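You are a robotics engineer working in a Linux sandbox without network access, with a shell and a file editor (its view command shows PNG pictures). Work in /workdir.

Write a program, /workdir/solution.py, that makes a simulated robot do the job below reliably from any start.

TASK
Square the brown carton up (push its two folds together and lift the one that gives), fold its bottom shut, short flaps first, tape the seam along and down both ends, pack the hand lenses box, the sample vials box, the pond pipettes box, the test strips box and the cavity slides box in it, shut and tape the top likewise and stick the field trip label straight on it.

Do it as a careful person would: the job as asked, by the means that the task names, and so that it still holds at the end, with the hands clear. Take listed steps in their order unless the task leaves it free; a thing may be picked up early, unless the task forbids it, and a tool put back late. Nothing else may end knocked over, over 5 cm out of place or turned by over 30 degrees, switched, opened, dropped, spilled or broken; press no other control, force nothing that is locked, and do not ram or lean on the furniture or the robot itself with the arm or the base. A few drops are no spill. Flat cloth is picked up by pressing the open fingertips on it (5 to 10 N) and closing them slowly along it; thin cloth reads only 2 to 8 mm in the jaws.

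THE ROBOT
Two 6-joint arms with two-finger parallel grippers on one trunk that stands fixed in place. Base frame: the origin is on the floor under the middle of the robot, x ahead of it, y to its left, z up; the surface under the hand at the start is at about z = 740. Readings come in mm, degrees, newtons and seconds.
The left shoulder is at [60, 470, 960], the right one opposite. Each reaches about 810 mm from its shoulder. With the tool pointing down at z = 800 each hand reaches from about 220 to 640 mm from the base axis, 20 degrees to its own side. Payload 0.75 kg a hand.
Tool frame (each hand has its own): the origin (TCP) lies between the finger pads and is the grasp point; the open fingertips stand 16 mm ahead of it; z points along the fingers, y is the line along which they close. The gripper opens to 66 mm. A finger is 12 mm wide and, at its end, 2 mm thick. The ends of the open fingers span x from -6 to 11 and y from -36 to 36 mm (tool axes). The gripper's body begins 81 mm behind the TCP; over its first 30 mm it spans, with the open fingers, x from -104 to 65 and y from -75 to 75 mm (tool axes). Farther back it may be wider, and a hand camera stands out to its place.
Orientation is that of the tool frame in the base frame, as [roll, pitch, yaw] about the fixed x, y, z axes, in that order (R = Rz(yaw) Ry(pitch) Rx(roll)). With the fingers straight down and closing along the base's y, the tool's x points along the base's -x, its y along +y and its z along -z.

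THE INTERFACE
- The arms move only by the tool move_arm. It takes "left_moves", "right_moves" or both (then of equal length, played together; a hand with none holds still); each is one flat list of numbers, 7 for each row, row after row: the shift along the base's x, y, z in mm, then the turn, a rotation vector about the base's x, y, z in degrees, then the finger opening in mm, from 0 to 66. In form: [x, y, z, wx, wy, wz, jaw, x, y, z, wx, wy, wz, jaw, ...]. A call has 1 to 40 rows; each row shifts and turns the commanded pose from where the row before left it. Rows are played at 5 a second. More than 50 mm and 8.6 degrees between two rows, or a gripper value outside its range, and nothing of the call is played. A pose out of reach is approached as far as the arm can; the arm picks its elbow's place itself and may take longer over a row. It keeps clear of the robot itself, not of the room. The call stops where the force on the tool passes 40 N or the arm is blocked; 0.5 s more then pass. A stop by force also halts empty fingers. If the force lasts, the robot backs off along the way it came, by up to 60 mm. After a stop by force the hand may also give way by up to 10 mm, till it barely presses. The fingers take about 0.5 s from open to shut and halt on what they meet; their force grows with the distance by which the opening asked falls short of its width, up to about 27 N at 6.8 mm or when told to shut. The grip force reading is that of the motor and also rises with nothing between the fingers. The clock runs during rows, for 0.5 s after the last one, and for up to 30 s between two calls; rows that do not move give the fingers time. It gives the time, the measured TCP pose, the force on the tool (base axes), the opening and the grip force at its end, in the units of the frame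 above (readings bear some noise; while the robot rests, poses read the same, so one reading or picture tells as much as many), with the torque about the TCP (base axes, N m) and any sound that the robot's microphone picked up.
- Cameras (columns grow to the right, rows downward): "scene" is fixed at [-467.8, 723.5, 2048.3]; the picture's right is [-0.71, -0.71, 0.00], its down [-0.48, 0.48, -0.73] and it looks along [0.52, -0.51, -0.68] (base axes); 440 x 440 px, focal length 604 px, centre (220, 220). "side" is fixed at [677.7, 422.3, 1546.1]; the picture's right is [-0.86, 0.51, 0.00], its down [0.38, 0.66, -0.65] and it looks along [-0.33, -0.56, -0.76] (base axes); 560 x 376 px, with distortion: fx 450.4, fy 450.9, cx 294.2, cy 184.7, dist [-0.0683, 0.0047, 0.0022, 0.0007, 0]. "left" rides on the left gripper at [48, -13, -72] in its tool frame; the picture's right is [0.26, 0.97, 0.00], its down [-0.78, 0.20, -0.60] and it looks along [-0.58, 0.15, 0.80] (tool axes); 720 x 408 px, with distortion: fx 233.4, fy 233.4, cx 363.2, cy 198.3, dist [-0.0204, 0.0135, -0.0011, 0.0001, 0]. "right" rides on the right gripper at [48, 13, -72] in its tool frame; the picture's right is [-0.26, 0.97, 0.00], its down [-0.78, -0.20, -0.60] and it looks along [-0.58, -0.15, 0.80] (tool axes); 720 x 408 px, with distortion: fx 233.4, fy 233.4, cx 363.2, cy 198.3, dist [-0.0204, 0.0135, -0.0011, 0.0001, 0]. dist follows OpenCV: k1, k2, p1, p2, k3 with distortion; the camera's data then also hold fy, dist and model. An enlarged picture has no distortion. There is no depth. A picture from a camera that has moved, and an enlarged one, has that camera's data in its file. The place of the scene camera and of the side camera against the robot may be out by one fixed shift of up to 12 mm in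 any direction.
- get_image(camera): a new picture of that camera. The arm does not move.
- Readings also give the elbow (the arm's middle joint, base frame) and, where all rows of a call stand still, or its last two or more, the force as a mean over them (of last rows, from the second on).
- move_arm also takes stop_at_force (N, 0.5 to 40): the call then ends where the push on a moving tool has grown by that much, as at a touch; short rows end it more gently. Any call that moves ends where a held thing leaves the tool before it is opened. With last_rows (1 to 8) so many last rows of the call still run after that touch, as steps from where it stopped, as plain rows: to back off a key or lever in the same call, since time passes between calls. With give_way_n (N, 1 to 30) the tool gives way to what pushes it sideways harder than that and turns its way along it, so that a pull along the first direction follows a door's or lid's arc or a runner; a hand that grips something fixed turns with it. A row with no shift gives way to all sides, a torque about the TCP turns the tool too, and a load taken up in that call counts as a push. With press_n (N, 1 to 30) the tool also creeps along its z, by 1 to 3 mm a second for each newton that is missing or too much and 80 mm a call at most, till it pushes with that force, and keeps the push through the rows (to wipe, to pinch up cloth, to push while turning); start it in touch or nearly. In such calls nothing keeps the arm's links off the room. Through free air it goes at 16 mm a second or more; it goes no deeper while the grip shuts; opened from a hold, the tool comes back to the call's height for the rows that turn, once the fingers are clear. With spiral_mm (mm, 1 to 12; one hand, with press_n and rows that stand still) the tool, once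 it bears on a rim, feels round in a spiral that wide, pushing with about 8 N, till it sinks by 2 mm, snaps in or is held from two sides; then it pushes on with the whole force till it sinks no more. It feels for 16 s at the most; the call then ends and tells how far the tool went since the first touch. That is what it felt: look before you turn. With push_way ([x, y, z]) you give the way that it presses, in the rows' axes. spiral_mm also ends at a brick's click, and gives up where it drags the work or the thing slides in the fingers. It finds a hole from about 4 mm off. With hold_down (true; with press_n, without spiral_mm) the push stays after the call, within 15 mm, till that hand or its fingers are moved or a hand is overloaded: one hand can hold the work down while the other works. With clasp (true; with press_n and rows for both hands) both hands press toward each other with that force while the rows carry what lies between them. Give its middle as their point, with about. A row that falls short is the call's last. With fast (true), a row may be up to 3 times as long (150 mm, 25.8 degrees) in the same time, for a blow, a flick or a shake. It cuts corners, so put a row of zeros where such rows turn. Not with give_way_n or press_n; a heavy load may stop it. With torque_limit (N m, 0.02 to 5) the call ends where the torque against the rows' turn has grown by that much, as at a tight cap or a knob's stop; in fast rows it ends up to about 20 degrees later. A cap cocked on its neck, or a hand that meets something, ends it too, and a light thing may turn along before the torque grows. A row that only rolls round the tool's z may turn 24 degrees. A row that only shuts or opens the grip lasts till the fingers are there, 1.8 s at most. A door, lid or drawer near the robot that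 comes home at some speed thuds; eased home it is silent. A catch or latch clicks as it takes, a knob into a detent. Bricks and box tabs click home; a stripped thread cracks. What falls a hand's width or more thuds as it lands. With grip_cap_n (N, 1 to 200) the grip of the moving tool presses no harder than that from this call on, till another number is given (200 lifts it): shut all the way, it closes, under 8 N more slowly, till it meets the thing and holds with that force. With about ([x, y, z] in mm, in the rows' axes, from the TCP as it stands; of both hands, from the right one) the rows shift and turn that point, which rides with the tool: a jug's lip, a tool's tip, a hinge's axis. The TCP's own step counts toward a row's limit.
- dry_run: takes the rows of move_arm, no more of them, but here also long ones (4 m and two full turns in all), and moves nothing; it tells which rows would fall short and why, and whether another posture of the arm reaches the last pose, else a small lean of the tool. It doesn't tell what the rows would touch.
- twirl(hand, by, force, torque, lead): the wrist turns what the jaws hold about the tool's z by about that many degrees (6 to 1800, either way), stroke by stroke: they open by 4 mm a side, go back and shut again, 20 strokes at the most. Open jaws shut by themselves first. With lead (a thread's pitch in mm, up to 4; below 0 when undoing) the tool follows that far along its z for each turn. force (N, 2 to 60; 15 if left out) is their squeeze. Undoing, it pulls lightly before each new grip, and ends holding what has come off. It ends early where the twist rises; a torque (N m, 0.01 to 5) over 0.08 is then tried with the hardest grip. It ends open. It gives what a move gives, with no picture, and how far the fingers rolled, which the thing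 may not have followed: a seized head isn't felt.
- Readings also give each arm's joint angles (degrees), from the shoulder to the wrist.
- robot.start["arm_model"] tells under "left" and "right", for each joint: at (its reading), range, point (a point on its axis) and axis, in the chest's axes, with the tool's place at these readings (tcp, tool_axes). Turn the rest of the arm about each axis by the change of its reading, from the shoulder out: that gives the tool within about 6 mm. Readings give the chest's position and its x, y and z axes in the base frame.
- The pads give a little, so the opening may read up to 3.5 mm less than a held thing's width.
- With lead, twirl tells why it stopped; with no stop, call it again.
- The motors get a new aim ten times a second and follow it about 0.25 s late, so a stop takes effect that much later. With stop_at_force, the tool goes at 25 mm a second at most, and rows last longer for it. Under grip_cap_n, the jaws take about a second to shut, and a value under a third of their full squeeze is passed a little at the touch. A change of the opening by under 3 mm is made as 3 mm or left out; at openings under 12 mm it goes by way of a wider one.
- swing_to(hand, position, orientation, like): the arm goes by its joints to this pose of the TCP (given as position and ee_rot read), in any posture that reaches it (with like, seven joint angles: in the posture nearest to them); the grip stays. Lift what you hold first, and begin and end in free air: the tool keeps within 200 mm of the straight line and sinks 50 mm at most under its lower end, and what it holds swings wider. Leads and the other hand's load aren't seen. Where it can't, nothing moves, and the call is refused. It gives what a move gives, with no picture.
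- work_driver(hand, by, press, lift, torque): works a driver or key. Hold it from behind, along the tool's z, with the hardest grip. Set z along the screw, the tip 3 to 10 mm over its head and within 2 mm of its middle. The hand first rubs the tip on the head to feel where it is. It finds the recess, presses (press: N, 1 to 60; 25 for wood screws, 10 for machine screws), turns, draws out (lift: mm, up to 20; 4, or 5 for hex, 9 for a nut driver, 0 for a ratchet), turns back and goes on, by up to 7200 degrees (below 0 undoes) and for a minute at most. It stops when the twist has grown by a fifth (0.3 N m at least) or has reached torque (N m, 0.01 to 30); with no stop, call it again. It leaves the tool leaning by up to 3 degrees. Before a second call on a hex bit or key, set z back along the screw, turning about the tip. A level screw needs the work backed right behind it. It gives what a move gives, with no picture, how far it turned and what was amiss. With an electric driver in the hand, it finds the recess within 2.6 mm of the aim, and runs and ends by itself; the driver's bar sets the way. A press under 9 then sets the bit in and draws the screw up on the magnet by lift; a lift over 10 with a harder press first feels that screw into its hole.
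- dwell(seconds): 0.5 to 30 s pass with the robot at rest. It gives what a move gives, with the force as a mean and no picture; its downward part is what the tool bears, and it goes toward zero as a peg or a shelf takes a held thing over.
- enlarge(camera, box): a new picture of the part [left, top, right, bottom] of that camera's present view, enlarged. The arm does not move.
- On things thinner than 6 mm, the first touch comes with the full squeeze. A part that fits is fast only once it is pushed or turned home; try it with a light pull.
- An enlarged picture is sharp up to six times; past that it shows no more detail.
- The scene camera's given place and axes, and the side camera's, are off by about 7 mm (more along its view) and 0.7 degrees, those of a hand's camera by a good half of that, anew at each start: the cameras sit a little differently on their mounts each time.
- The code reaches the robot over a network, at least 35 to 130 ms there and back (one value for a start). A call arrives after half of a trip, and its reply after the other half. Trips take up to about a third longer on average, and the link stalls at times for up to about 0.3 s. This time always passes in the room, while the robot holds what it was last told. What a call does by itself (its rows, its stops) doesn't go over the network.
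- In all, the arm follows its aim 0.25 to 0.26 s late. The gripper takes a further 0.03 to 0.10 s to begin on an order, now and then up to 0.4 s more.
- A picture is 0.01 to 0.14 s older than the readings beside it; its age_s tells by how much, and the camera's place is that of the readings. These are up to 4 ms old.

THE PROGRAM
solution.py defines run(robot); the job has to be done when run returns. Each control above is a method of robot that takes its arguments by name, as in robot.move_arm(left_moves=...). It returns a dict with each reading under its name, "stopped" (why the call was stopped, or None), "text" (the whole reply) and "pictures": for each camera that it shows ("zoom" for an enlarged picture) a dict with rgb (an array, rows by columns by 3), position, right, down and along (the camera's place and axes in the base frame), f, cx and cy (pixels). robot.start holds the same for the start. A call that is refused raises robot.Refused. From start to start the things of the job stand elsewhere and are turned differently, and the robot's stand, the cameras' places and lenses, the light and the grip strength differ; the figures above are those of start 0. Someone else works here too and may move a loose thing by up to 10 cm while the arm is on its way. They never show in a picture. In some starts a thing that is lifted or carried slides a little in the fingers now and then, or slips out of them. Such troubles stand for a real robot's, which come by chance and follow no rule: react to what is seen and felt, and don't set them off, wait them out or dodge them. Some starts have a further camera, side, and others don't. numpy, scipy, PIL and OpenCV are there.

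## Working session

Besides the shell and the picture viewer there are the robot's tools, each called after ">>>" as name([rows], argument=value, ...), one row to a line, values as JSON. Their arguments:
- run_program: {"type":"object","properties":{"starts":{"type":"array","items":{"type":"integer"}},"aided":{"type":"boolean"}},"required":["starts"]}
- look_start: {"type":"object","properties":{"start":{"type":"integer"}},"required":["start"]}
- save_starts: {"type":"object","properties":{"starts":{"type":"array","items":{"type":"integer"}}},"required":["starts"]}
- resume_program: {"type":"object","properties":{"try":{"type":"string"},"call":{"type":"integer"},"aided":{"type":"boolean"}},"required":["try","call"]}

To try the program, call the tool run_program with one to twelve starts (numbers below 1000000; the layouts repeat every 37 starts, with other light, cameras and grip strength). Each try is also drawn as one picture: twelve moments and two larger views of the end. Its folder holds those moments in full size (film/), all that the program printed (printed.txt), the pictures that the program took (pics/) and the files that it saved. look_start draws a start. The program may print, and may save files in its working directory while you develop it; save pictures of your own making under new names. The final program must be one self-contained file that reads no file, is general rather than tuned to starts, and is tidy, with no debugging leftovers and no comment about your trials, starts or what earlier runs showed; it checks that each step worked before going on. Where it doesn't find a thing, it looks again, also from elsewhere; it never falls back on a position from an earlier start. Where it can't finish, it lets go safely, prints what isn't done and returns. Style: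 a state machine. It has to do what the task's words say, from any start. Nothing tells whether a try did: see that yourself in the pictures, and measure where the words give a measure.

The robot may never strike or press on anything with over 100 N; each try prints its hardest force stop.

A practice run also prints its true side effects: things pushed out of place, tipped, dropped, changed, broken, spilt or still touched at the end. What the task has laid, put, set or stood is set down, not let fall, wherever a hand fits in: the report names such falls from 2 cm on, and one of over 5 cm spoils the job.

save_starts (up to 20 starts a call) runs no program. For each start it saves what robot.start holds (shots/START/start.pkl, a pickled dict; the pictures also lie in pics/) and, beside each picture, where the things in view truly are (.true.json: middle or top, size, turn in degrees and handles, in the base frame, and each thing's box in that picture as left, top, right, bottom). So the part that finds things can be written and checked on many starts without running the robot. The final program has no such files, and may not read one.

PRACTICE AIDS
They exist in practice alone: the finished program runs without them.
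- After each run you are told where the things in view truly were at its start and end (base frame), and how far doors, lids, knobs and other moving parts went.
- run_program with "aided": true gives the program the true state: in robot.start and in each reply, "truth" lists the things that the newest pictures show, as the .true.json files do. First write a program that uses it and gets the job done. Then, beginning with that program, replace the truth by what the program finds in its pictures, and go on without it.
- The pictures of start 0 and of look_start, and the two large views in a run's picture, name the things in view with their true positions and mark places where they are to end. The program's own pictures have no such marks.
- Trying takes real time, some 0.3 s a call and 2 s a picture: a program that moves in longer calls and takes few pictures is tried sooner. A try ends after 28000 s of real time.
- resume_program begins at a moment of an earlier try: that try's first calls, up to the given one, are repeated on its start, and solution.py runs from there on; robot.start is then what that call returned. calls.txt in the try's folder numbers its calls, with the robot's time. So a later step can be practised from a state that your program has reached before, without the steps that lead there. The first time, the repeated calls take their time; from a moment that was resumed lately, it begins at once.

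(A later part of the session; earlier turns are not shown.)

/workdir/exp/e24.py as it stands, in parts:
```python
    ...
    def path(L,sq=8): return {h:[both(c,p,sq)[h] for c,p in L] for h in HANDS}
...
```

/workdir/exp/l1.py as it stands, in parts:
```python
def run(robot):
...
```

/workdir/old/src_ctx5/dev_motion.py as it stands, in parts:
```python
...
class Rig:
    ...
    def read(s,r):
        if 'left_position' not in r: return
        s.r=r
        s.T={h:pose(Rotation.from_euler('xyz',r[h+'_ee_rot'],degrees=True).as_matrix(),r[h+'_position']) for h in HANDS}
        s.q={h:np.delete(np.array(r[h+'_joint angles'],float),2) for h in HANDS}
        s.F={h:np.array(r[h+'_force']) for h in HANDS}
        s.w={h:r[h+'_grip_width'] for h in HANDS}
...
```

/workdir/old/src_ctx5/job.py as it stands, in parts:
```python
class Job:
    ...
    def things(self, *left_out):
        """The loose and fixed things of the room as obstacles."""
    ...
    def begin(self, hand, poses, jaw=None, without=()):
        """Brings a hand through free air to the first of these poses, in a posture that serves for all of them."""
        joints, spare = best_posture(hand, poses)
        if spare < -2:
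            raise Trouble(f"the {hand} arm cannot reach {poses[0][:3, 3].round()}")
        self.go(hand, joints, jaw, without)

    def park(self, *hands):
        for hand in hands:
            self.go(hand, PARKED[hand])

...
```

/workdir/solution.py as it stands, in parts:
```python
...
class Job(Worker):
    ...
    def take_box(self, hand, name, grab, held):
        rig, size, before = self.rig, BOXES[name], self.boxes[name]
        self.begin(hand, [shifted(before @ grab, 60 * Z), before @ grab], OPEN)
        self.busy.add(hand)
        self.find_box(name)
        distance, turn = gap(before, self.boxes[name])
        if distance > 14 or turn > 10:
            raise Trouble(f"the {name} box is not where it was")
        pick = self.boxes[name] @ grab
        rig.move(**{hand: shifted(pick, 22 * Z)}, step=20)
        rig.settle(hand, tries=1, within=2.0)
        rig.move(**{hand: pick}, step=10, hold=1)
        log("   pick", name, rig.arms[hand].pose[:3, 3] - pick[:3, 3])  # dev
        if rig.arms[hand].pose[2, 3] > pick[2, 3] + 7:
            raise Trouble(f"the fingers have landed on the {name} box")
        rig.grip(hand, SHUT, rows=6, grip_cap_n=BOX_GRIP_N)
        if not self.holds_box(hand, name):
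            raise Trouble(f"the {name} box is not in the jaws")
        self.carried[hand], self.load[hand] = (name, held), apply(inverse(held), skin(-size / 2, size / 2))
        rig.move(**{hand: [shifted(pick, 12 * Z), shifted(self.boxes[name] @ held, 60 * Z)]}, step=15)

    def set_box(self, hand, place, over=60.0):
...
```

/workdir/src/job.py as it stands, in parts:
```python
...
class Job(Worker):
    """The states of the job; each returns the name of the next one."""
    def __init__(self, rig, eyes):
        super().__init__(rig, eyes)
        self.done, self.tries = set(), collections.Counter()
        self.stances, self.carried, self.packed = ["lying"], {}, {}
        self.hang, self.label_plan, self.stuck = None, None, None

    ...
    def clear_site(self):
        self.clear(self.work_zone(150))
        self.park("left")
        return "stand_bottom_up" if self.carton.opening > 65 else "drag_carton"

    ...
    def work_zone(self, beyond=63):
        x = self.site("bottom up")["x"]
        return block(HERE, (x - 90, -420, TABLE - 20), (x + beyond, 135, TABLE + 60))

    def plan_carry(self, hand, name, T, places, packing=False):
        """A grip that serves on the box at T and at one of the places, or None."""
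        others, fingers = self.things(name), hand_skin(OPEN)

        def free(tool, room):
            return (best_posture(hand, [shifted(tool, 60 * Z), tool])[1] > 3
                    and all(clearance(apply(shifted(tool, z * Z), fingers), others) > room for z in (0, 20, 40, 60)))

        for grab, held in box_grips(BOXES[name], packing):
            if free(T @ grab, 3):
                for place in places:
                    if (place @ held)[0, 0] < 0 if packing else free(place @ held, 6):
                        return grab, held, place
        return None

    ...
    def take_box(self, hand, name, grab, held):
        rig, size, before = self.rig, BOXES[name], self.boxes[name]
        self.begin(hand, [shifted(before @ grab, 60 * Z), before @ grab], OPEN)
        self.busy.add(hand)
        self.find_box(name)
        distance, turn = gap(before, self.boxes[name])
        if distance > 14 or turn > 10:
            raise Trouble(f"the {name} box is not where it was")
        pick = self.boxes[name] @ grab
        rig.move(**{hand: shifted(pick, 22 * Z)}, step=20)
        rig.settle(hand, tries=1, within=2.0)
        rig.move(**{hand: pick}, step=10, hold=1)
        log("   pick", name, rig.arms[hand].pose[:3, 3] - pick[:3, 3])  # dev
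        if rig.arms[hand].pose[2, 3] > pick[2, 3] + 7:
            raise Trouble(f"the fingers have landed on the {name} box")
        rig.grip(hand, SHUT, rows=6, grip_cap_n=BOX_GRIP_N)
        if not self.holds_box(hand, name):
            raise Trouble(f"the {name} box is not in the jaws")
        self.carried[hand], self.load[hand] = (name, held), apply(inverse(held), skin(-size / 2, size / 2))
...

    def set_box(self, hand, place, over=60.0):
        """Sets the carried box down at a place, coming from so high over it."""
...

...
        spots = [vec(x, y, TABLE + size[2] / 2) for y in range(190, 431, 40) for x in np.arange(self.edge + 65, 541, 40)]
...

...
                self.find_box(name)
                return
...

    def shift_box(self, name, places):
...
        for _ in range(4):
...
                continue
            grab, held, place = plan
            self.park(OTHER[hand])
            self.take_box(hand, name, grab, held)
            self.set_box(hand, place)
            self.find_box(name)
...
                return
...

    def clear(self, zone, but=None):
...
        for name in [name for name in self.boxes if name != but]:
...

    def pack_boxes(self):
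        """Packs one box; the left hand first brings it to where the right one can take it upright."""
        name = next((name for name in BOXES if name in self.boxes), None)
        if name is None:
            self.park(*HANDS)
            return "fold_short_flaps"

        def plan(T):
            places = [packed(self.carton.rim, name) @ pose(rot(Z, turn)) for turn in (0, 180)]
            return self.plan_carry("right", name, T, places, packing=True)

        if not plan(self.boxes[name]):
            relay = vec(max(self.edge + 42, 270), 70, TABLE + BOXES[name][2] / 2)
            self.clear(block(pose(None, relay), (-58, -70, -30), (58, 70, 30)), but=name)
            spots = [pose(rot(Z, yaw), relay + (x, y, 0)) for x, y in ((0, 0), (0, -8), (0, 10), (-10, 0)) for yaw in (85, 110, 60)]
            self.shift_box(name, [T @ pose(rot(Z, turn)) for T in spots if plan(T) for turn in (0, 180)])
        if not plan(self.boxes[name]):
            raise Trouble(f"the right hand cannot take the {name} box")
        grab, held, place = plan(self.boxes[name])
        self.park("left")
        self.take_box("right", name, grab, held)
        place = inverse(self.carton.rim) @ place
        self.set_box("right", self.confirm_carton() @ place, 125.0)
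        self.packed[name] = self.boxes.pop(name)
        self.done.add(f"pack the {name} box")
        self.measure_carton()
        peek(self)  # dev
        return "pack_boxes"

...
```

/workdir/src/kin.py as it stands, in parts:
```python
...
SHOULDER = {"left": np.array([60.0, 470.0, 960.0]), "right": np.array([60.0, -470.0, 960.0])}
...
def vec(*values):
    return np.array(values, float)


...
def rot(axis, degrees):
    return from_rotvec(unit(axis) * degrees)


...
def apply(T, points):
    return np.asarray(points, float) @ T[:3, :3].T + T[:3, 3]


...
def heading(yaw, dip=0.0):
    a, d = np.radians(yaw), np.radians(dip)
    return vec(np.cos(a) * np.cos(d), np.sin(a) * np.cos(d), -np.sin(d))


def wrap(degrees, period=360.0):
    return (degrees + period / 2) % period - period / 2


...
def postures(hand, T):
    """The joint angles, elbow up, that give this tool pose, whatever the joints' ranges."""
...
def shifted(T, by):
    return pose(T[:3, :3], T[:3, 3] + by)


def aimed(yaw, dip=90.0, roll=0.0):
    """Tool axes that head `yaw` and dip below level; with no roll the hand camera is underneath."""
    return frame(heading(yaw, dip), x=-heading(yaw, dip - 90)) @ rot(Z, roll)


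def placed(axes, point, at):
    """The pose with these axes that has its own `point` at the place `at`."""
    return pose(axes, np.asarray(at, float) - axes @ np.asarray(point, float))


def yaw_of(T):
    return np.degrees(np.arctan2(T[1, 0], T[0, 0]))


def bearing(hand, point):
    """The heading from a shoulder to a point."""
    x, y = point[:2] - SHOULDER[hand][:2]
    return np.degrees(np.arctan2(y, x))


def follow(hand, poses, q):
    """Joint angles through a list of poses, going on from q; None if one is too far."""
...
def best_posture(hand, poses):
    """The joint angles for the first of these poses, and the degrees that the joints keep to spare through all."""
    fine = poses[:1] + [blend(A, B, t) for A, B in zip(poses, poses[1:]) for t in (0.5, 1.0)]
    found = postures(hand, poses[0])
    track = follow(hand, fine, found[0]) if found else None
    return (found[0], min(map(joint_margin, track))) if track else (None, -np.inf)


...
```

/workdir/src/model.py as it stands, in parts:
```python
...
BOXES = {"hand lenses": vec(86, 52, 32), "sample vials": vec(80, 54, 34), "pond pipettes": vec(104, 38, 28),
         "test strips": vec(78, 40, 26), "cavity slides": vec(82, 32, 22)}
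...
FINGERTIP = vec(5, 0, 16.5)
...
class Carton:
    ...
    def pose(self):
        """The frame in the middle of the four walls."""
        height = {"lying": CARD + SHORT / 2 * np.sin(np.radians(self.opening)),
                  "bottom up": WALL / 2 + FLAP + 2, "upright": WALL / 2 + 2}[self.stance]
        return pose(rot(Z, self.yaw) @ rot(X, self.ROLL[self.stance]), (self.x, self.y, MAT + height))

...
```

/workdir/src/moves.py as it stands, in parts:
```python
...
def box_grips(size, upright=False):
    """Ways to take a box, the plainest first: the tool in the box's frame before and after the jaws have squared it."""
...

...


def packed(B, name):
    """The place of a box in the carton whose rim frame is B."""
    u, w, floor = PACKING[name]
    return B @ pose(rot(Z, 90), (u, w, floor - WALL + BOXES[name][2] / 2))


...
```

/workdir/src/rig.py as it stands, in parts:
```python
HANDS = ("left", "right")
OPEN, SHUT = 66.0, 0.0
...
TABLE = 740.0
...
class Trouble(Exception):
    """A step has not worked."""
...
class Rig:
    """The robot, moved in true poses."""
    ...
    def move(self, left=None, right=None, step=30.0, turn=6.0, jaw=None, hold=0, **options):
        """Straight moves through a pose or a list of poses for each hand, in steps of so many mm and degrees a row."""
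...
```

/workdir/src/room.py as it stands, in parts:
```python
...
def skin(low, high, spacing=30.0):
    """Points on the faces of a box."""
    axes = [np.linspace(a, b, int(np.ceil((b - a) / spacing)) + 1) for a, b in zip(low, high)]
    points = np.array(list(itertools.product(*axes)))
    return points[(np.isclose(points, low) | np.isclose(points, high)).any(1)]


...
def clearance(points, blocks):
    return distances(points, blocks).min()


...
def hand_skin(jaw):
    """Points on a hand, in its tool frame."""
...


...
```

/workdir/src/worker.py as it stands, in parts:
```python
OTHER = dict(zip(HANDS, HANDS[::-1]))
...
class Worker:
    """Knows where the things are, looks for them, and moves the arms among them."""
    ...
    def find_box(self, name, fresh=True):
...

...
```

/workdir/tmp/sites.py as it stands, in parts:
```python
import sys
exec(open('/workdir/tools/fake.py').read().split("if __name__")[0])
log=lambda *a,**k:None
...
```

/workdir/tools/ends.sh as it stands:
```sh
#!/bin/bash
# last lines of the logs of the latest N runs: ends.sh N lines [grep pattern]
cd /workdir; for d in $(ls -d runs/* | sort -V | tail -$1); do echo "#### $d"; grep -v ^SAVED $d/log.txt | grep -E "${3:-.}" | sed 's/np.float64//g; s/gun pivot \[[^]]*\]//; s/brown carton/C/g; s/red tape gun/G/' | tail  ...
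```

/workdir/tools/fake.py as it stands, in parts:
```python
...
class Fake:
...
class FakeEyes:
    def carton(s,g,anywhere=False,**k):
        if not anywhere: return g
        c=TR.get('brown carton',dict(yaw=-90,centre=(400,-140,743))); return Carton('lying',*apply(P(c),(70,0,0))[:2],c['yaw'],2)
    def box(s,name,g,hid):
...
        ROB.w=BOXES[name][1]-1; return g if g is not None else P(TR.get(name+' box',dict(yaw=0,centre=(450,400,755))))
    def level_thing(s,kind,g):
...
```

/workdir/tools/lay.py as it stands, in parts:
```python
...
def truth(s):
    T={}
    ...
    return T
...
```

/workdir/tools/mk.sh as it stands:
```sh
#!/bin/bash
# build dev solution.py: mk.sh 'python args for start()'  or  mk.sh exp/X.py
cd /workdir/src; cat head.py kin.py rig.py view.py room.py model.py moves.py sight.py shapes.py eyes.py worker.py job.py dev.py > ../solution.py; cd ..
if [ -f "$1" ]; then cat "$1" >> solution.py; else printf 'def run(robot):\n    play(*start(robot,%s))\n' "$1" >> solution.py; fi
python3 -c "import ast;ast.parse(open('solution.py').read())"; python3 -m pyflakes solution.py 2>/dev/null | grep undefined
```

```bash
cd /workdir && python3 - <<'E'
p='src/job.py'; s=open(p).read()
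s=s.replace('''        rig.move(**{hand: [shifted(pick, 12 * Z), shifted(self.boxes[name] @ held, 60 * Z)]}, step=15)
''','''        rig.move(**{hand: [shifted(pick, 12 * Z), shifted(pick, 60 * Z)]}, step=15)
''')
a=s.index('    def shift_box'); b=s.index('    def pack_boxes')
s=s[:a]+'''    def free_places(self, name):
        """Places for a box on the left, clear of the work and of the other things."""
        size, others = BOXES[name], self.things(name)[1:]
        spots = [vec(x, y, TABLE + size[2] / 2) for y in range(190, 431, 40) for x in np.arange(self.edge + 65, 541, 40)]
        places = [pose(rot(Z, bearing("left", at) + turn), at) for turn in (0, 60) for at in spots]
        top = skin(-size / 2 + size[2] * Z, size / 2)
        return [T @ pose(rot(Z, turn)) for T in places if clearance(apply(T, top), others) > 35 for turn in (0, 180)]

    def turn_box(self, name):
        """Pushes one end of a box that no grip reaches, so that it comes to point at the left arm."""
        T, size, others = self.boxes[name], BOXES[name], self.things(name)
        for way in box_pushes(T, size):
            if best_posture("left", way)[1] > 3 and min(clearance(apply(P, hand_skin(SHUT)), others) for P in way) > 2:
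                self.park("right")
                self.begin("left", way, SHUT)
                self.rig.move(left=way[1:], step=8)
                self.find_box(name)
                return
        raise Trouble(f"no hand gets at the {name} box")

    def shift_box(self, name, places):
        """Carries a box to one of the places, if need be by way of a free place or after turning it."""
        for _ in range(4):
            plans = ((hand, goals, self.plan_carry(hand, name, self.boxes[name], goals))
                     for goals in (places, self.free_places(name)) for hand in HANDS)
            hand, goals, plan = next((way for way in plans if way[2]), (None, None, None))
            if plan is None:
                self.turn_box(name)
                continue
            grab, held, place = plan
            self.park(OTHER[hand])
            self.take_box(hand, name, grab, held)
            self.set_box(hand, place)
            self.find_box(name)
            if goals is places:
                return
        raise Trouble(f"the {name} box does not get to its place")

    def clear(self, zone, but=None):
        """Moves the boxes that lie in a zone to free places."""
        for name in [name for name in self.boxes if name != but]:
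            if clearance(apply(self.boxes[name], skin(-BOXES[name] / 2, BOXES[name] / 2)), [zone]) < 0:
                self.shift_box(name, self.free_places(name))

'''+s[b:]
open(p,'w').write(s)
p='src/moves.py'; s=open(p).read()
s=s.replace('''def packed(''','''def box_pushes(T, size):
    """Ways of the shut left fingers that turn the box at T by a push on a long side, the shortest turn first."""
    out = heading(bearing("left", T[:3, 3]))
    across = T[:3, 1] * np.sign(T[:3, 1] @ out)
    farther = T[:3, 0] * np.sign(T[:3, 0] @ out)
    for along, dip in itertools.product((farther, -farther), (45, 55, 36)):
        pivot, axis = T[:3, 3] - 0.2 * size[0] * along, np.cross(along, across)
        arm = (0.7 * size[0] - 14) * along - size[1] / 2 * across
        angle = np.degrees(np.arccos(along @ out)) - 20
        tips = [pivot + arm - 16 * across + 50 * Z, pivot + arm - 16 * across]
        tips += [pivot + rot(axis, a) @ arm for a in np.linspace(0, min(angle, 70), 5)]
        yield [placed(aimed(bearing("left", at), dip, 90), FINGERTIP, at) for at in tips + [tips[-1] - 15 * out + 50 * Z]]


def packed(''')
open(p,'w').write(s)
p='tools/fake.py'; s=open(p).read()
s=s.replace("c=TR['brown carton'];","c=TR.get('brown carton',dict(yaw=-90,centre=(400,-140,743)));")
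s=s.replace("        ROB.w=BOXES[name][1]-1; return","""        if sys._getframe(4).f_code.co_name=='turn_box':
            a=wrap(bearing('left',g[:3,3])-yaw_of(g),180); print(START,'turned',name,g[:2,3],round(a)); g=shifted(g@pose(rot(Z,a*.65)),15*heading(bearing('left',g[:3,3])))
        ROB.w=BOXES[name][1]-1; return""")
open(p,'w').write(s)
E
cat > tools/fakes.sh <<'E'
#!/bin/bash
cd /workdir; A=(${@:-$(seq 0 36)}); n=$((${#A[@]}/2))
(python3 tools/fake.py ${A[@]:0:$n} > tmp/f1.txt 2>&1 & python3 tools/fake.py ${A[@]:$n} > tmp/f2.txt 2>&1; wait); cat tmp/f1.txt tmp/f2.txt | grep -E "^[0-9 ]|Error" | cut -c1-170; cat tmp/f1.txt tmp/f2.txt | grep -c "job is done"
E
chmod +x tools/fakes.sh; time tools/fakes.sh
```

```text
1 turned cavity slides [661. 203.] -25
1 turned cavity slides [674.7 196.9] -9
1 turned cavity slides [688.4 190.8] -3
1 TROUBLE pack_boxes no hand gets at the cavity slides box
2 TROUBLE pack_boxes no hand gets at the hand lenses box
13 turned cavity slides [538.  14.] 55
13 TROUBLE pack_boxes no hand gets at the cavity slides box
16 TROUBLE pack_boxes no hand gets at the pond pipettes box
22 TROUBLE pack_boxes no hand gets at the pond pipettes box
28 TROUBLE pack_boxes no hand gets at the sample vials box
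31 turned cavity slides [640. 183.] -80
31 turned cavity slides [653.4 176.3] -28
31 turned cavity slides [666.9 169.7] -10
31 turned cavity slides [680.3 163. ] -3
31 TROUBLE pack_boxes the cavity slides box does not get to its place
34 TROUBLE pack_boxes no hand gets at the cavity slides box
29
real	1m52.019s
user	3m35.300s
sys	0m0.188s
```

```bash
cd /workdir && python3 - <<'E'
p='src/job.py'; s=open(p).read()
s=s.replace('''        others, fingers = self.things(name), hand_skin(OPEN)

        def free(tool, room):
            return (best_posture(hand, [shifted(tool, 60 * Z), tool])[1] > 3
                    and all(clearance(apply(shifted(tool, z * Z), fingers), others) > room for z in (0, 20, 40, 60)))
''','''        others, fingers = self.things(name)[1:], hand_skin(OPEN)

        def free(tool, room):
            return (best_posture(hand, [shifted(tool, 60 * Z), tool])[1] > 3 and apply(tool, fingers)[:, 2].min() > TABLE + 2
                    and all(clearance(apply(shifted(tool, z * Z), fingers), others) > room for z in (0, 20, 40, 60)))
''')
open(p,'w').write(s)
E
cat > tmp/b2.py <<'E'
import sys; exec(open('/workdir/tools/lib.py').read()); sys.path.insert(0,'/workdir/tools'); from lay import truth
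P=lambda t:pose(rot(Z,t['yaw']),t['centre'])
for s,n in ((2,'hand lenses'),(28,'sample vials'),(22,'pond pipettes'),(16,'pond pipettes'),(13,'cavity slides')):
    T=truth(s); j=Job.__new__(Job); Worker.__init__(j,None,None); j.boxes={n:P(T[n+' box']) for n in BOXES}; j.label=P(T['field trip label']); j.edge=214
    B=j.boxes[n]; c=B[:3,3]; print(s,n,c,'r %.0f rel %.0f'%(np.linalg.norm((c-SHOULDER['left'])[:2]),wrap(yaw_of(B)-bearing('left',c),180)),'label',j.label[:2,3],{k[:4]:v[:2,3] for k,v in j.boxes.items()})
    r=[(best_posture('left',[shifted(B@g,60*Z),B@g])[1],apply(B@g,hand_skin(OPEN))[:,2].min()-TABLE,clearance(apply(B@g,hand_skin(OPEN)),j.things(n)[1:])) for g,hd in box_grips(BOXES[n])]
    print('  grips',np.array([x for x in r if x[0]>3])[:6].tolist().__repr__()[:0],np.array([x for x in r if x[0]>3])[:5].ravel(), bool(j.plan_carry('left',n,B,j.free_places(n))))
    print('  pushes',np.array([(best_posture('left',w)[1],min(clearance(apply(Q,hand_skin(SHUT)),j.things(n)) for Q in w)) for w in box_pushes(B,BOXES[n])]).ravel())
E
python3 tmp/b2.py
```

```text
2 hand lenses [535.  -9. 756.] r 675 rel -82 label [ 581. -153.] {'hand': array([535.,  -9.]), 'samp': array([540.,  93.]), 'pond': array([365., 237.]), 'test': array([292.,  42.]), 'cavi': array([390.,  66.])}
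  grips  [] False
  pushes [ -3.7   7.1   4.   15.8  -5.6  -9.5  -5.2  -4.9   4.4  -0.4  -5.5 -11.4]
28 sample vials [558. -19. 757.] r 698 rel -78 label [ 664. -135.] {'hand': array([283.,  63.]), 'samp': array([558., -19.]), 'pond': array([432., 147.]), 'test': array([289., -74.]), 'cavi': array([406., -23.])}
  grips  [] False
  pushes [  0.7  12.5  -4.5  16.8 -48.5  -1.3  -1.5   2.1  -3.   16.8 -49.5  -5.9]
22 pond pipettes [551. -41. 754.] r 709 rel 55 label [ 571. -150.] {'hand': array([444., 207.]), 'samp': array([544.,  71.]), 'pond': array([551., -41.]), 'test': array([308., 209.]), 'cavi': array([376.,  47.])}
  grips  [ 4.5  4.9 -1.7  4.   4.9 12.4  4.8  7.9 -1.6  3.9  7.9  5.9  7.6  4.9 -2. ] True
  pushes [ -3.3  -6.9  -inf   7.6  -7.  -14.9  -0.7   3.5  -inf   2.9 -27.1  -7.3]
16 pond pipettes [648.  90. 754.] r 700 rel 79 label [ 663. -109.] {'hand': array([455.,  65.]), 'samp': array([407., 191.]), 'pond': array([648.,  90.]), 'test': array([357.,  71.]), 'cavi': array([529., 150.])}
  grips  [] False
  pushes [ -2.9   5.1  -inf  13.8 -23.4  -9.4  -2.9   5.1  -inf  13.8 -29.8  -9.4]
13 cavity slides [538.  14. 751.] r 661 rel -55 label [ 600. -123.] {'hand': array([329.,   5.]), 'samp': array([505., 170.]), 'pond': array([325., 234.]), 'test': array([246., 144.]), 'cavi': array([538.,  14.])}
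  grips  [ 4.6  2.3  7.1  3.8  2.3 34.2  3.6  5.9 10.5  5.4 -0.8 40.1  3.6 -0.8 49.2] True
  pushes [-2.  10.6  9.3 10.8 -3.2  6.4 -7.6 -4.5  9.9  9.3 -3.2 -8.2]
```

```bash
cd /workdir && python3 - <<'E'
p='src/moves.py'; s=open(p).read()
s=s.replace("for along, dip in itertools.product((farther, -farther), (45, 55, 36)):","for along, dip, swerve in itertools.product((farther, -farther), (55, 47, 40), (0, 18, -18)):")
s=s.replace('aimed(bearing("left", at), dip, 90), FINGERTIP, at) for at in tips','aimed(bearing("left", at) + swerve, dip, 90), FINGERTIP, at) for at in tips')
s=s.replace("angle = np.degrees(np.arccos(along @ out)) - 20","angle = np.clip(np.degrees(np.arccos(along @ out)) - 20, 20, 65)")
s=s.replace("np.linspace(0, min(angle, 70), 5)","np.linspace(0, angle, 5)")
open(p,'w').write(s)
E
tools/fakes.sh 1 2 13 16 22 28 31 34
```

```text
2 TROUBLE pack_boxes no hand gets at the hand lenses box
16 TROUBLE pack_boxes no hand gets at the pond pipettes box
22 TROUBLE pack_boxes no hand gets at the pond pipettes box
28 turned sample vials [558. -19.] 78
5
```

```bash
cd /workdir && cat > tmp/b3.py <<'E'
import sys; sys.argv=['x','1','2']; __name__='m'; exec(open('/workdir/tools/fake.py').read())
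def failed(job,state,t):
    n=next(n for n in BOXES if n in str(t)); B=job.boxes[n]; print(START,n,B[:3,3],yaw_of(B),'label',job.label[:2,3],{k[:4]:v[:2,3] for k,v in job.boxes.items()})
    names=['table','plat']+[k for k in job.boxes if k!=n]+['carton']*9+['gun']*3+['feeder','label']; th=job.things(n)
    for w in box_pushes(B,BOXES[n]):
        d=[min(clearance(apply(Q,hand_skin(SHUT)),[b]) for Q in w) for b in th]; tr=follow('left',w,postures('left',w[0])[0]) if postures('left',w[0]) else None
        print('   %.0f'%best_posture('left',w)[1],names[np.argmin(d)],'%.0f'%min(d),tr and np.min(tr,axis=0)[[2,4]],end=';')
    print(); raise Stop
for START in (2,16,22):
    TR=truth(START); ROB=Fake(); JOB=Job(Rig(ROB),FakeEyes())
    try: JOB.run()
    except Stop: pass
E
python3 tmp/b3.py
```

```text
pack_boxes: no hand gets at the hand lenses box
2 hand lenses [535.  -9. 756.] 52.99999999999999 label [ 581. -153.] {'hand': array([535.,  -9.]), 'samp': array([540.,  93.]), 'pond': array([365., 237.]), 'test': array([519., 230.]), 'cavi': array([279., 350.])}
   4 carton -4 [42.4 19.8];   0 carton -4 [35.1 26.8];   2 carton -4 [38.3 25.8];   -0 carton -10 [55.4  5.7];   6 carton -16 [49.5 18.9];   7 carton -3 [51.7 17.8];   -59 carton -13 [62.9 -8.4];   7 carton -27 [57.3 18.5];   -26 sample vials -5 [59.1 17.7];   6 sample vials -0 [45.7 18.2];   2 carton -4 [39.2 25.4];   4 sample vials -2 [42.  24.4];   -2 sample vials -2 [57.8  4.2];   7 carton -3 [52.3 18.2];   5 sample vials -3 [54.3 17.1];   -6 sample vials -13 [65.   0.4];   8 carton -4 [59.6 18.5];   -24 sample vials -15 [61.4 17.7];
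pack_boxes: no hand gets at the pond pipettes box
16 pond pipettes [648.  90. 754.] -134.0 label [ 663. -109.] {'pond': array([648.,  90.]), 'test': array([479., 270.]), 'cavi': array([529., 150.])}
   -inf table 14 None;   -inf table 14 None;   -inf table 14 None;   -5 cavity slides 9 [27.9 12.4];   -inf cavity slides 9 None;   -inf cavity slides 13 None;   -6 cavity slides -5 [42.6  0.4];   -5 cavity slides -5 [32.5 19. ];   -7 cavity slides 9 [36.2 18. ];   -inf table 14 None;   -inf table 14 None;   -inf table 14 None;   -3 cavity slides 9 [32.5  9.3];   -inf cavity slides 9 None;   -7 cavity slides 9 [23.4 19.8];   -9 cavity slides -5 [45.3 -2.9];   -3 cavity slides -5 [36.3 18.5];   -17 cavity slides -5 [39.5 17.7];
pack_boxes: no hand gets at the pond pipettes box
22 pond pipettes [551. -41. 754.] 9.0 label [ 571. -150.] {'pond': array([551., -41.]), 'test': array([308., 209.]), 'cavi': array([279., 310.])}
   -inf carton -3 None;   -inf carton -3 None;   -inf carton -1 None;   -6 carton -4 [26.8 18.9];   -inf carton -4 None;   -inf carton 10 None;   -0 carton -3 [42.1  6.1];   -5 carton -4 [31.7 21.3];   -3 table 14 [35.5 20.1];   -inf carton -5 None;   -inf carton -10 None;   -inf carton -5 None;   -0 carton -18 [38.   9.2];   -6 carton -18 [26.9 20.9];   -3 carton -6 [31.5 19.8];   -9 carton -29 [49. -3.];   -1 carton -29 [41.1 18.5];   -17 carton -4 [43.8 17.7];
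```

```bash
cd /workdir && python3 - <<'E'
p='src/moves.py'; s=open(p).read()
s=s.replace("for along, dip, swerve in itertools.product((farther, -farther), (55, 47, 40), (0, 18, -18)):","for most, along, dip, swerve in itertools.product((65, 35), (farther, -farther), (55, 47, 40), (0, 18, -18)):")
s=s.replace("- 20, 20, 65)","- 20, 20, most)")
open(p,'w').write(s)
p='src/job.py'; s=open(p).read()
s=s.replace('''        self.clear(self.work_zone(150))
''','''        """Moves the boxes that lie in the way, and those that the standing carton would put out of reach."""
        self.clear(self.work_zone(150))
        for name in self.nearest_first():
            if self.remoteness(name) > 610:
                self.shift_box(name, self.free_places(name))
''')
a=s.index('    def free_places'); b=s.index('    def pack_boxes')
s=s[:a]+'''    def remoteness(self, name):
        return np.linalg.norm(self.boxes[name][:2, 3] - SHOULDER["left"][:2])

    def nearest_first(self):
        return sorted(self.boxes, key=self.remoteness)

    def free_places(self, name, rows=range(190, 431, 40)):
        """Places for a box on the left, clear of the other things."""
        size, others = BOXES[name], self.things(name)[1:]
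        spots = [vec(x, y, TABLE + size[2] / 2) for y in rows for x in np.arange(self.edge + 65, 521, 40)]
        places = [pose(rot(Z, bearing("left", at) + turn), at) for turn in (0, 60, 120) for at in spots]
        top = skin(-size / 2 + size[2] * Z, size / 2)
        return [T @ pose(rot(Z, turn)) for T in places if clearance(apply(T, top), others) > 35 for turn in (0, 180)]

    def turn_box(self, name):
        """Pushes one end of a box that no grip reaches, so that it comes to point at the left arm."""
        T, size, others = self.boxes[name], BOXES[name], self.things(name)
        for way in box_pushes(T, size):
            if best_posture("left", way)[1] > 0 and min(clearance(apply(P, hand_skin(SHUT)), others) for P in way) > 2:
                self.park("right")
                self.begin("left", way, SHUT)
                self.rig.move(left=way[1:], step=8)
                self.find_box(name)
                return True
        return False

    def shift_box(self, name, places):
        """Carries a box to one of the places, if need be by way of another one or after turning it."""
        ways = [("left", places), ("right", places), ("left", self.free_places(name)),
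                ("right", self.free_places(name, range(110, 0, -30)))]
        for _ in range(4):
            plans = ((way, self.plan_carry(way[0], name, self.boxes[name], way[1])) for way in ways)
            (hand, goals), plan = next((found for found in plans if found[1]), (ways[0], None))
            if plan:
                grab, held, place = plan
                self.park(OTHER[hand])
                self.take_box(hand, name, grab, held)
                self.set_box(hand, place)
                self.find_box(name)
                if goals is places:
                    return
            elif not self.turn_box(name):
                break
        raise Trouble(f"no hand gets at the {name} box")

    def clear(self, zone, but=None):
        """Moves the boxes that lie in a zone to free places."""
        for name in self.nearest_first():
            if name != but and clearance(apply(self.boxes[name], skin(-BOXES[name] / 2, BOXES[name] / 2)), [zone]) < 0:
                self.shift_box(name, self.free_places(name))

'''+s[b:]
open(p,'w').write(s)
E
time tools/fakes.sh
```

```text
16 turned pond pipettes [648.  90.] -79
37
real	2m1.648s
user	3m49.569s
sys	0m0.084s
```

```bash
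cd /workdir
tools/mk.sh "halt=2,trace=1,peek=1"
```

```text
(no output)
```

>>> run_program(starts=[8,11,20], aided=true)

```text
start 8: the program ran to its end; ended at 158 s after 145 calls; force stops 0; side effects: none; picture: runs/094_start8/film.png
truly, at the start (base frame, mm): brown carton middle [390.0, -133.0, 743.0], turned -90.0 degrees; hand lenses box middle [283.0, 62.0, 756.0], turned -134.0 degrees; brown carton inside top [350.0, -133.0, 815.0], turned -90.0 degrees; sample vials box middle [438.0, 75.0, 757.0], turned 179.0 degrees; pond pipettes box middle [421.0, 240.0, 754.0], turned -88.0 degrees; test strips box middle [286.0, 250.0, 753.0], turned -109.0 degrees; cavity slides box middle [590.0, 115.0, 751.0], turned 120.0 degrees; field trip label middle [598.0, -108.0, 815.0], turned -90.0 degrees; brown carton back wall middle [390.0, -273.0, 752.0], turned to 178.0 degrees (shut 90.0, open 0.0); brown carton back top flap middle [471.0, -273.0, 752.0], turned to 0.0 degrees (shut 90.0, open 0.0); brown carton front top flap middle [471.0, -133.0, 743.0], turned to 0.0 degrees (shut 90.0, open 0.0); brown carton left wall middle [390.0, -98.0, 750.0], turned to 2.0 degrees (shut 90.0, open 0.0); brown carton back bottom flap middle [309.0, -273.0, 752.0], turned to 0.0 degrees (shut 90.0, open 0.0); brown carton left top flap middle [467.0, -98.0, 750.0], turned to 0.0 degrees (shut 90.0, open 0.0); brown carton front bottom flap middle [309.0, -133.0, 743.0], turned to 0.0 degrees (shut 90.0, open 0.0); brown carton left bottom flap middle [313.0, -98.0, 750.0], turned to 0.0 degrees (shut 90.0, open 0.0)
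truly, at the end (base frame, mm): brown carton middle [390.0, -133.0, 743.0], turned -90.0 degrees; hand lenses box middle [328.0, 351.0, 756.0], turned 156.0 degrees; brown carton inside top [350.0, -133.0, 815.0], turned -90.0 degrees; sample vials box middle [489.0, 351.0, 757.0], turned 164.0 degrees; pond pipettes box middle [421.0, 240.0, 754.0], turned -88.0 degrees; test strips box middle [286.0, 250.0, 753.0], turned -109.0 degrees; cavity slides box middle [616.0, 34.0, 751.0], turned 119.0 degrees; field trip label middle [598.0, -108.0, 815.0], turned -90.0 degrees; label feeder middle [631.0, -108.0, 777.0], turned -90.0 degrees; brown carton left top flap middle [467.0, -98.0, 750.0], turned to 0.0 degrees (shut 90.0, open 0.0); brown carton front top flap middle [471.0, -133.0, 743.0], turned to 0.0 degrees (shut 90.0, open 0.0); brown carton left wall middle [390.0, -98.0, 750.0], turned to 2.0 degrees (shut 90.0, open 0.0); brown carton left bottom flap middle [313.0, -98.0, 750.0], turned to 0.0 degrees (shut 90.0, open 0.0); brown carton back top flap middle [471.0, -273.0, 752.0], turned to 0.0 degrees (shut 90.0, open 0.0); red tape gun middle [439.0, -519.0, 769.0], turned 10.0 degrees; brown carton front bottom flap middle [309.0, -133.0, 743.0], turned to 0.0 degrees (shut 90.0, open 0.0)
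truly, parts that move: brown carton back wall turns from 90 (shut) to 0 (open) degrees: 178 at the start, 178 to 178 on the way, 178 at the end; brown carton back top flap turns from 90 (shut) to 0 (open) degrees: 0 at the start, 0 to 0 on the way, 0 at the end; brown carton front top flap turns from 90 (shut) to 0 (open) degrees: 0 at the start, 0 to 0 on the way, 0 at the end; brown carton left wall turns from 90 (shut) to 0 (open) degrees: 2 at the start, 2 to 2 on the way, 2 at the end; brown carton back bottom flap turns from 90 (shut) to 0 (open) degrees: 0 at the start, 0 to 0 on the way, 0 at the end; brown carton left top flap turns from 90 (shut) to 0 (open) degrees: 0 at the start, 0 to 0 on the way, 0 at the end; brown carton front bottom flap turns from 90 (shut) to 0 (open) degrees: 0 at the start, 0 to 0 on the way, 0 at the end; brown carton left bottom flap turns from 90 (shut) to 0 (open) degrees: 0 at the start, 0 to 0 on the way, 0 at the end
clear_site: the cavity slides box is not in the jaws
clear_site: the fingers have landed on the cavity slides box
clear_site: the fingers have landed on the cavity slides box

start 11: the program ran to its end; ended at 657 s after 509 calls; force stops 0; side effects: none; picture: runs/094_start11/film.png
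truly, at the start (base frame, mm): brown carton middle [405.0, -237.0, 743.0], turned -108.0 degrees; hand lenses box middle [427.0, 16.0, 756.0], turned 73.0 degrees; brown carton inside top [367.0, -225.0, 815.0], turned -108.0 degrees; sample vials box middle [528.0, 55.0, 757.0], turned 52.0 degrees; pond pipettes box middle [455.0, 187.0, 754.0], turned -109.0 degrees; test strips box middle [348.0, -28.0, 753.0], turned 92.0 degrees; cavity slides box middle [264.0, 0.0, 751.0], turned 113.0 degrees; field trip label middle [679.0, -133.0, 815.0], turned -61.0 degrees; brown carton back wall middle [362.0, -370.0, 752.0], turned to 178.0 degrees (shut 90.0, open 0.0); brown carton back bottom flap middle [285.0, -345.0, 752.0], turned to 0.0 degrees (shut 90.0, open 0.0); brown carton back top flap middle [440.0, -395.0, 752.0], turned to 0.0 degrees (shut 90.0, open 0.0); brown carton front bottom flap middle [327.0, -212.0, 743.0], turned to 0.0 degrees (shut 90.0, open 0.0); brown carton left wall middle [416.0, -203.0, 750.0], turned to 2.0 degrees (shut 90.0, open 0.0); brown carton left bottom flap middle [342.0, -180.0, 750.0], turned to 0.0 degrees (shut 90.0, open 0.0); brown carton front top flap middle [482.0, -261.0, 743.0], turned to 0.0 degrees (shut 90.0, open 0.0); brown carton left top flap middle [489.0, -227.0, 750.0], turned to 0.0 degrees (shut 90.0, open 0.0)
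truly, at the end (base frame, mm): brown carton middle [422.0, -150.0, 789.0], turned -90.0 degrees; hand lenses box middle [288.0, 311.0, 756.0], turned 144.0 degrees; brown carton inside top [351.0, -149.0, 749.0], turned -90.0 degrees; sample vials box middle [409.0, 348.0, 757.0], turned 161.0 degrees; pond pipettes box middle [286.0, 190.0, 754.0], turned 128.0 degrees; test strips box middle [487.0, 230.0, 753.0], turned -30.0 degrees; cavity slides box middle [407.0, 187.0, 751.0], turned 141.0 degrees; field trip label middle [679.0, -133.0, 815.0], turned -61.0 degrees; brown carton right top flap middle [351.0, -280.0, 860.0], turned to -35.7 degrees (shut 90.0, open 0.0); brown carton left top flap middle [350.0, -30.0, 863.0], turned to -26.3 degrees (shut 90.0, open 0.0); brown carton left wall middle [351.0, -46.0, 789.0], turned to 87.4 degrees (shut 90.0, open 0.0); brown carton right wall middle [350.0, -259.0, 789.0], turned to 87.4 degrees (shut 90.0, open 0.0); red tape gun middle [475.0, -632.0, 769.0], turned 16.0 degrees; brown carton left bottom flap middle [352.0, -81.0, 747.0], turned to 89.9 degrees (shut 90.0, open 0.0); brown carton back top flap middle [258.0, -155.0, 864.0], turned to -34.7 degrees (shut 90.0, open 0.0); brown carton front top flap middle [449.0, -150.0, 858.0], turned to -48.0 degrees (shut 90.0, open 0.0)
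truly, parts that move: brown carton back wall turns from 90 (shut) to 0 (open) degrees: 178 at the start, 45 to 178 on the way, 92.6 at the end; brown carton back bottom flap turns from 90 (shut) to 0 (open) degrees: 0 at the start, -8.7 to 90.1 on the way, 90 at the end; brown carton back top flap turns from 90 (shut) to 0 (open) degrees: 0 at the start, -70.9 to 8.2 on the way, -34.7 at the end; brown carton front bottom flap turns from 90 (shut) to 0 (open) degrees: 0 at the start, -5.5 to 90.3 on the way, 90.2 at the end; brown carton left wall turns from 90 (shut) to 0 (open) degrees: 2 at the start, 2 to 135 on the way, 87.4 at the end; brown carton left bottom flap turns from 90 (shut) to 0 (open) degrees: 0 at the start, 0 to 111.1 on the way, 89.9 at the end; brown carton front top flap turns from 90 (shut) to 0 (open) degrees: 0 at the start, -95.6 to 2.4 on the way, -48 at the end; brown carton left top flap turns from 90 (shut) to 0 (open) degrees: 0 at the start, -55.6 to 0 on the way, -26.3 at the end
clear_site: the sample vials box is not where it was
fold_near_flap: the near flap does not lie over the short ones
pack_boxes: the fingers have landed on the hand lenses box

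start 20: the program ran to its end; ended at 617 s after 436 calls; force stops 0; side effects: none; picture: runs/094_start20/film.png
truly, at the start (base frame, mm): brown carton middle [331.0, -160.0, 743.0], turned -66.0 degrees; hand lenses box middle [274.0, 91.0, 756.0], turned 120.0 degrees; brown carton inside top [295.0, -176.0, 815.0], turned -66.0 degrees; sample vials box middle [497.0, 127.0, 757.0], turned 102.0 degrees; pond pipettes box middle [317.0, 188.0, 754.0], turned -4.0 degrees; test strips box middle [247.0, 304.0, 753.0], turned 0.0 degrees; cavity slides box middle [407.0, 80.0, 751.0], turned -101.0 degrees; field trip label middle [603.0, -97.0, 815.0], turned -59.0 degrees; brown carton front top flap middle [406.0, -127.0, 743.0], turned to 0.0 degrees (shut 90.0, open 0.0); brown carton left top flap middle [388.0, -96.0, 750.0], turned to 0.0 degrees (shut 90.0, open 0.0); brown carton left wall middle [317.0, -128.0, 750.0], turned to 2.0 degrees (shut 90.0, open 0.0); brown carton back top flap middle [462.0, -255.0, 752.0], turned to 0.0 degrees (shut 90.0, open 0.0); brown carton back wall middle [388.0, -288.0, 752.0], turned to 178.0 degrees (shut 90.0, open 0.0); brown carton left bottom flap middle [246.0, -159.0, 750.0], turned to 0.0 degrees (shut 90.0, open 0.0); brown carton front bottom flap middle [257.0, -193.0, 743.0], turned to 0.0 degrees (shut 90.0, open 0.0); brown carton back bottom flap middle [314.0, -321.0, 752.0], turned to 0.0 degrees (shut 90.0, open 0.0)
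truly, at the end (base frame, mm): brown carton middle [408.0, -141.0, 789.0], turned -88.0 degrees; hand lenses box middle [335.0, -106.0, 765.0], turned -178.0 degrees; brown carton inside top [337.0, -144.0, 749.0], turned -88.0 degrees; sample vials box middle [266.0, 76.0, 757.0], turned -101.0 degrees; pond pipettes box middle [317.0, 188.0, 754.0], turned -4.0 degrees; test strips box middle [247.0, 304.0, 753.0], turned 0.0 degrees; cavity slides box middle [509.0, 233.0, 751.0], turned 152.0 degrees; field trip label middle [603.0, -97.0, 815.0], turned -59.0 degrees; brown carton left top flap middle [331.0, -23.0, 862.0], turned to -27.7 degrees (shut 90.0, open 0.0); brown carton left wall middle [332.0, -40.0, 789.0], turned to 88.2 degrees (shut 90.0, open 0.0); brown carton left bottom flap middle [335.0, -75.0, 747.0], turned to 89.8 degrees (shut 90.0, open 0.0); brown carton back top flap middle [247.0, -152.0, 865.0], turned to -31.0 degrees (shut 90.0, open 0.0); brown carton back wall middle [265.0, -151.0, 789.0], turned to 91.8 degrees (shut 90.0, open 0.0); brown carton back bottom flap middle [301.0, -150.0, 743.0], turned to 90.1 degrees (shut 90.0, open 0.0); brown carton front bottom flap middle [373.0, -143.0, 743.0], turned to 90.2 degrees (shut 90.0, open 0.0); brown carton front top flap middle [435.0, -140.0, 858.0], turned to -49.2 degrees (shut 90.0, open 0.0)
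truly, parts that move: brown carton front top flap turns from 90 (shut) to 0 (open) degrees: 0 at the start, -96.9 to 2.5 on the way, -49.2 at the end; brown carton left top flap turns from 90 (shut) to 0 (open) degrees: 0 at the start, -57.7 to 0 on the way, -27.7 at the end; brown carton left wall turns from 90 (shut) to 0 (open) degrees: 2 at the start, 2 to 135 on the way, 88.2 at the end; brown carton back top flap turns from 90 (shut) to 0 (open) degrees: 0 at the start, -63.8 to 6 on the way, -31 at the end; brown carton back wall turns from 90 (shut) to 0 (open) degrees: 178 at the start, 45 to 178 on the way, 91.8 at the end; brown carton left bottom flap turns from 90 (shut) to 0 (open) degrees: 0 at the start, 0 to 100.6 on the way, 89.8 at the end; brown carton front bottom flap turns from 90 (shut) to 0 (open) degrees: 0 at the start, -5.8 to 90.3 on the way, 90.2 at the end; brown carton back bottom flap turns from 90 (shut) to 0 (open) degrees: 0 at the start, -7 to 90.2 on the way, 90.1 at the end
pack_boxes: a move fell short: stopped in row 1 (right hand): the held thing left the tool; the commanded pose is now the measured one
take_stock: the right arm cannot reach [270.  81. 910.]
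take_stock: the right arm cannot reach [270.  81. 910.]
```

```bash
cd /workdir; tools/ends.sh 3 60 "^==|TROUBLE" | awk '/^==/{printf "%s:%s ",$2,$3;next}{print ""; print}'
```

```text
#### runs/094_start8
survey:0 clear_site:38 
!! TROUBLE clear_site 82 the cavity slides box is not in the jaws
take_stock:83 clear_site:104 
!! TROUBLE clear_site 112 the fingers have landed on the cavity slides box
take_stock:113 clear_site:136 
!! TROUBLE clear_site 144 the fingers have landed on the cavity slides box

#### runs/094_start11
survey:0 clear_site:38 
!! TROUBLE clear_site 113 the sample vials box is not where it was
take_stock:114 clear_site:132 drag_carton:173 open_carton:183 stand_bottom_up:207 brace_carton:223 fold_short_flaps:238 fold_near_flap:263 
!! TROUBLE fold_near_flap 276 the near flap does not lie over the short ones
take_stock:277 bring_back:306 take_stock:322 fold_near_flap:350 fold_far_flap:360 check_flaps:374 fetch_gun:378 tape_seam:398 put_gun_back:437 check_tape:445 turn_upright:455 splay_flaps:474 pack_boxes:500 
!! TROUBLE pack_boxes 508 the fingers have landed on the hand lenses box

#### runs/094_start20
survey:0 clear_site:38 drag_carton:94 open_carton:115 stand_bottom_up:139 brace_carton:155 fold_short_flaps:170 fold_near_flap:195 fold_far_flap:208 check_flaps:222 fetch_gun:226 tape_seam:256 put_gun_back:295 check_tape:303 turn_upright:313 splay_flaps:332 pack_boxes:358 pack_boxes:401 
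!! TROUBLE pack_boxes 433 a move fell short: stopped in row 1 (right hand): the held thing left the tool; the commanded pose is now the measured one
take_stock:434 
!! TROUBLE take_stock 434 the right arm cannot reach [270.  81. 910.]
take_stock:435 
!! TROUBLE take_stock 435 the right arm cannot reach [270.  81. 910.]
```

```bash
cd /workdir && sed -n '15,$p' runs/094_start8/log.txt | cut -c1-150 | grep -vE "^   (hand len|sample|pond|test)" | head -50
```

```text
== clear_site 38 t0
   pick hand lenses [-0.5  1.2 -1.7]
   held #49 L 79 0.99 d1.3 [-1.5  0.   3.5  0.  -0.4 -0. ] | true [-1.8  0.2  1.4] 1
   put hand lenses [-2.1  0.8 -2.3]
   pick sample vials [-0.9  0.4 -2.6]
   held #67 L 76 0.97 d1.4 [-0.5  0.4  7.5 -0.   1.   0. ] | true [-1.6  0.8  4.6] 1
   put sample vials [-0.1  0.6  2.2]
   cavity slide #79 Lscsi 105 0.95 d0.8 [590.5 114.8 751.  120. ] | err [ 0.8  0.4  0.  -0.1] 
   pick cavity slides [-2.3  1.1 -4.1]
!! TROUBLE clear_site 82 the cavity slides box is not in the jaws
   PEEK 83 Bb=0 Fb=0 Ft=0 Lb=0 Lt=0 Lw=2
== take_stock 83 t0
   C #89 LRscsi 373 0.93 d0.9 ly [ 389.6 -207.3  -89.6    1. ] [10  0  0 20] | err [-0.7 -3.4  0.3 -1. ] [10  0  0  0] 
   cavity slide #104 Lscsi 102 0.95 d0.9 [617.3  33.  751.  119.2] | err [ 1.4 -0.5  0.   0.1] 
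== clear_site 104 t0
   cavity slide #109 LRscsi 115 0.90 d0.8 [616.9  33.3 751.  119.5] | err [ 1.1 -0.2  0.   0.4] 
   pick cavity slides [-0.5 -0.9  8.5]
!! TROUBLE clear_site 112 the fingers have landed on the cavity slides box
   PEEK 113 Bt=0 Fb=0 Ft=0 Lb=0 Lt=0 Lw=2 Rt=-0
== take_stock 113 t0
   C #120 LRscsi 320 0.82 d0.8 ly [ 390.1 -207.9  -89.5    0.9] [  0 -10 -10   0] | err [-0.2 -4.   0.4 -1.1] [  0   0 -10   0] 
   cavity slide #136 LRscsi 95 0.88 d1.1 [618.1  34.4 751.  119.7] | err [2.2 0.8 0.  0.5] 
== clear_site 136 t0
   cavity slide #141 LRscsi 101 0.89 d0.7 [617.   33.6 751.  119.7] | err [1.1 0.  0.  0.6] 
   pick cavity slides [ 4.1 -1.7 18.9]
!! TROUBLE clear_site 144 the fingers have landed on the cavity slides box
   PEEK 145 Bt=0 Fb=0 Ft=0 Lb=0 Lt=0 Lw=2 Rt=-0
```

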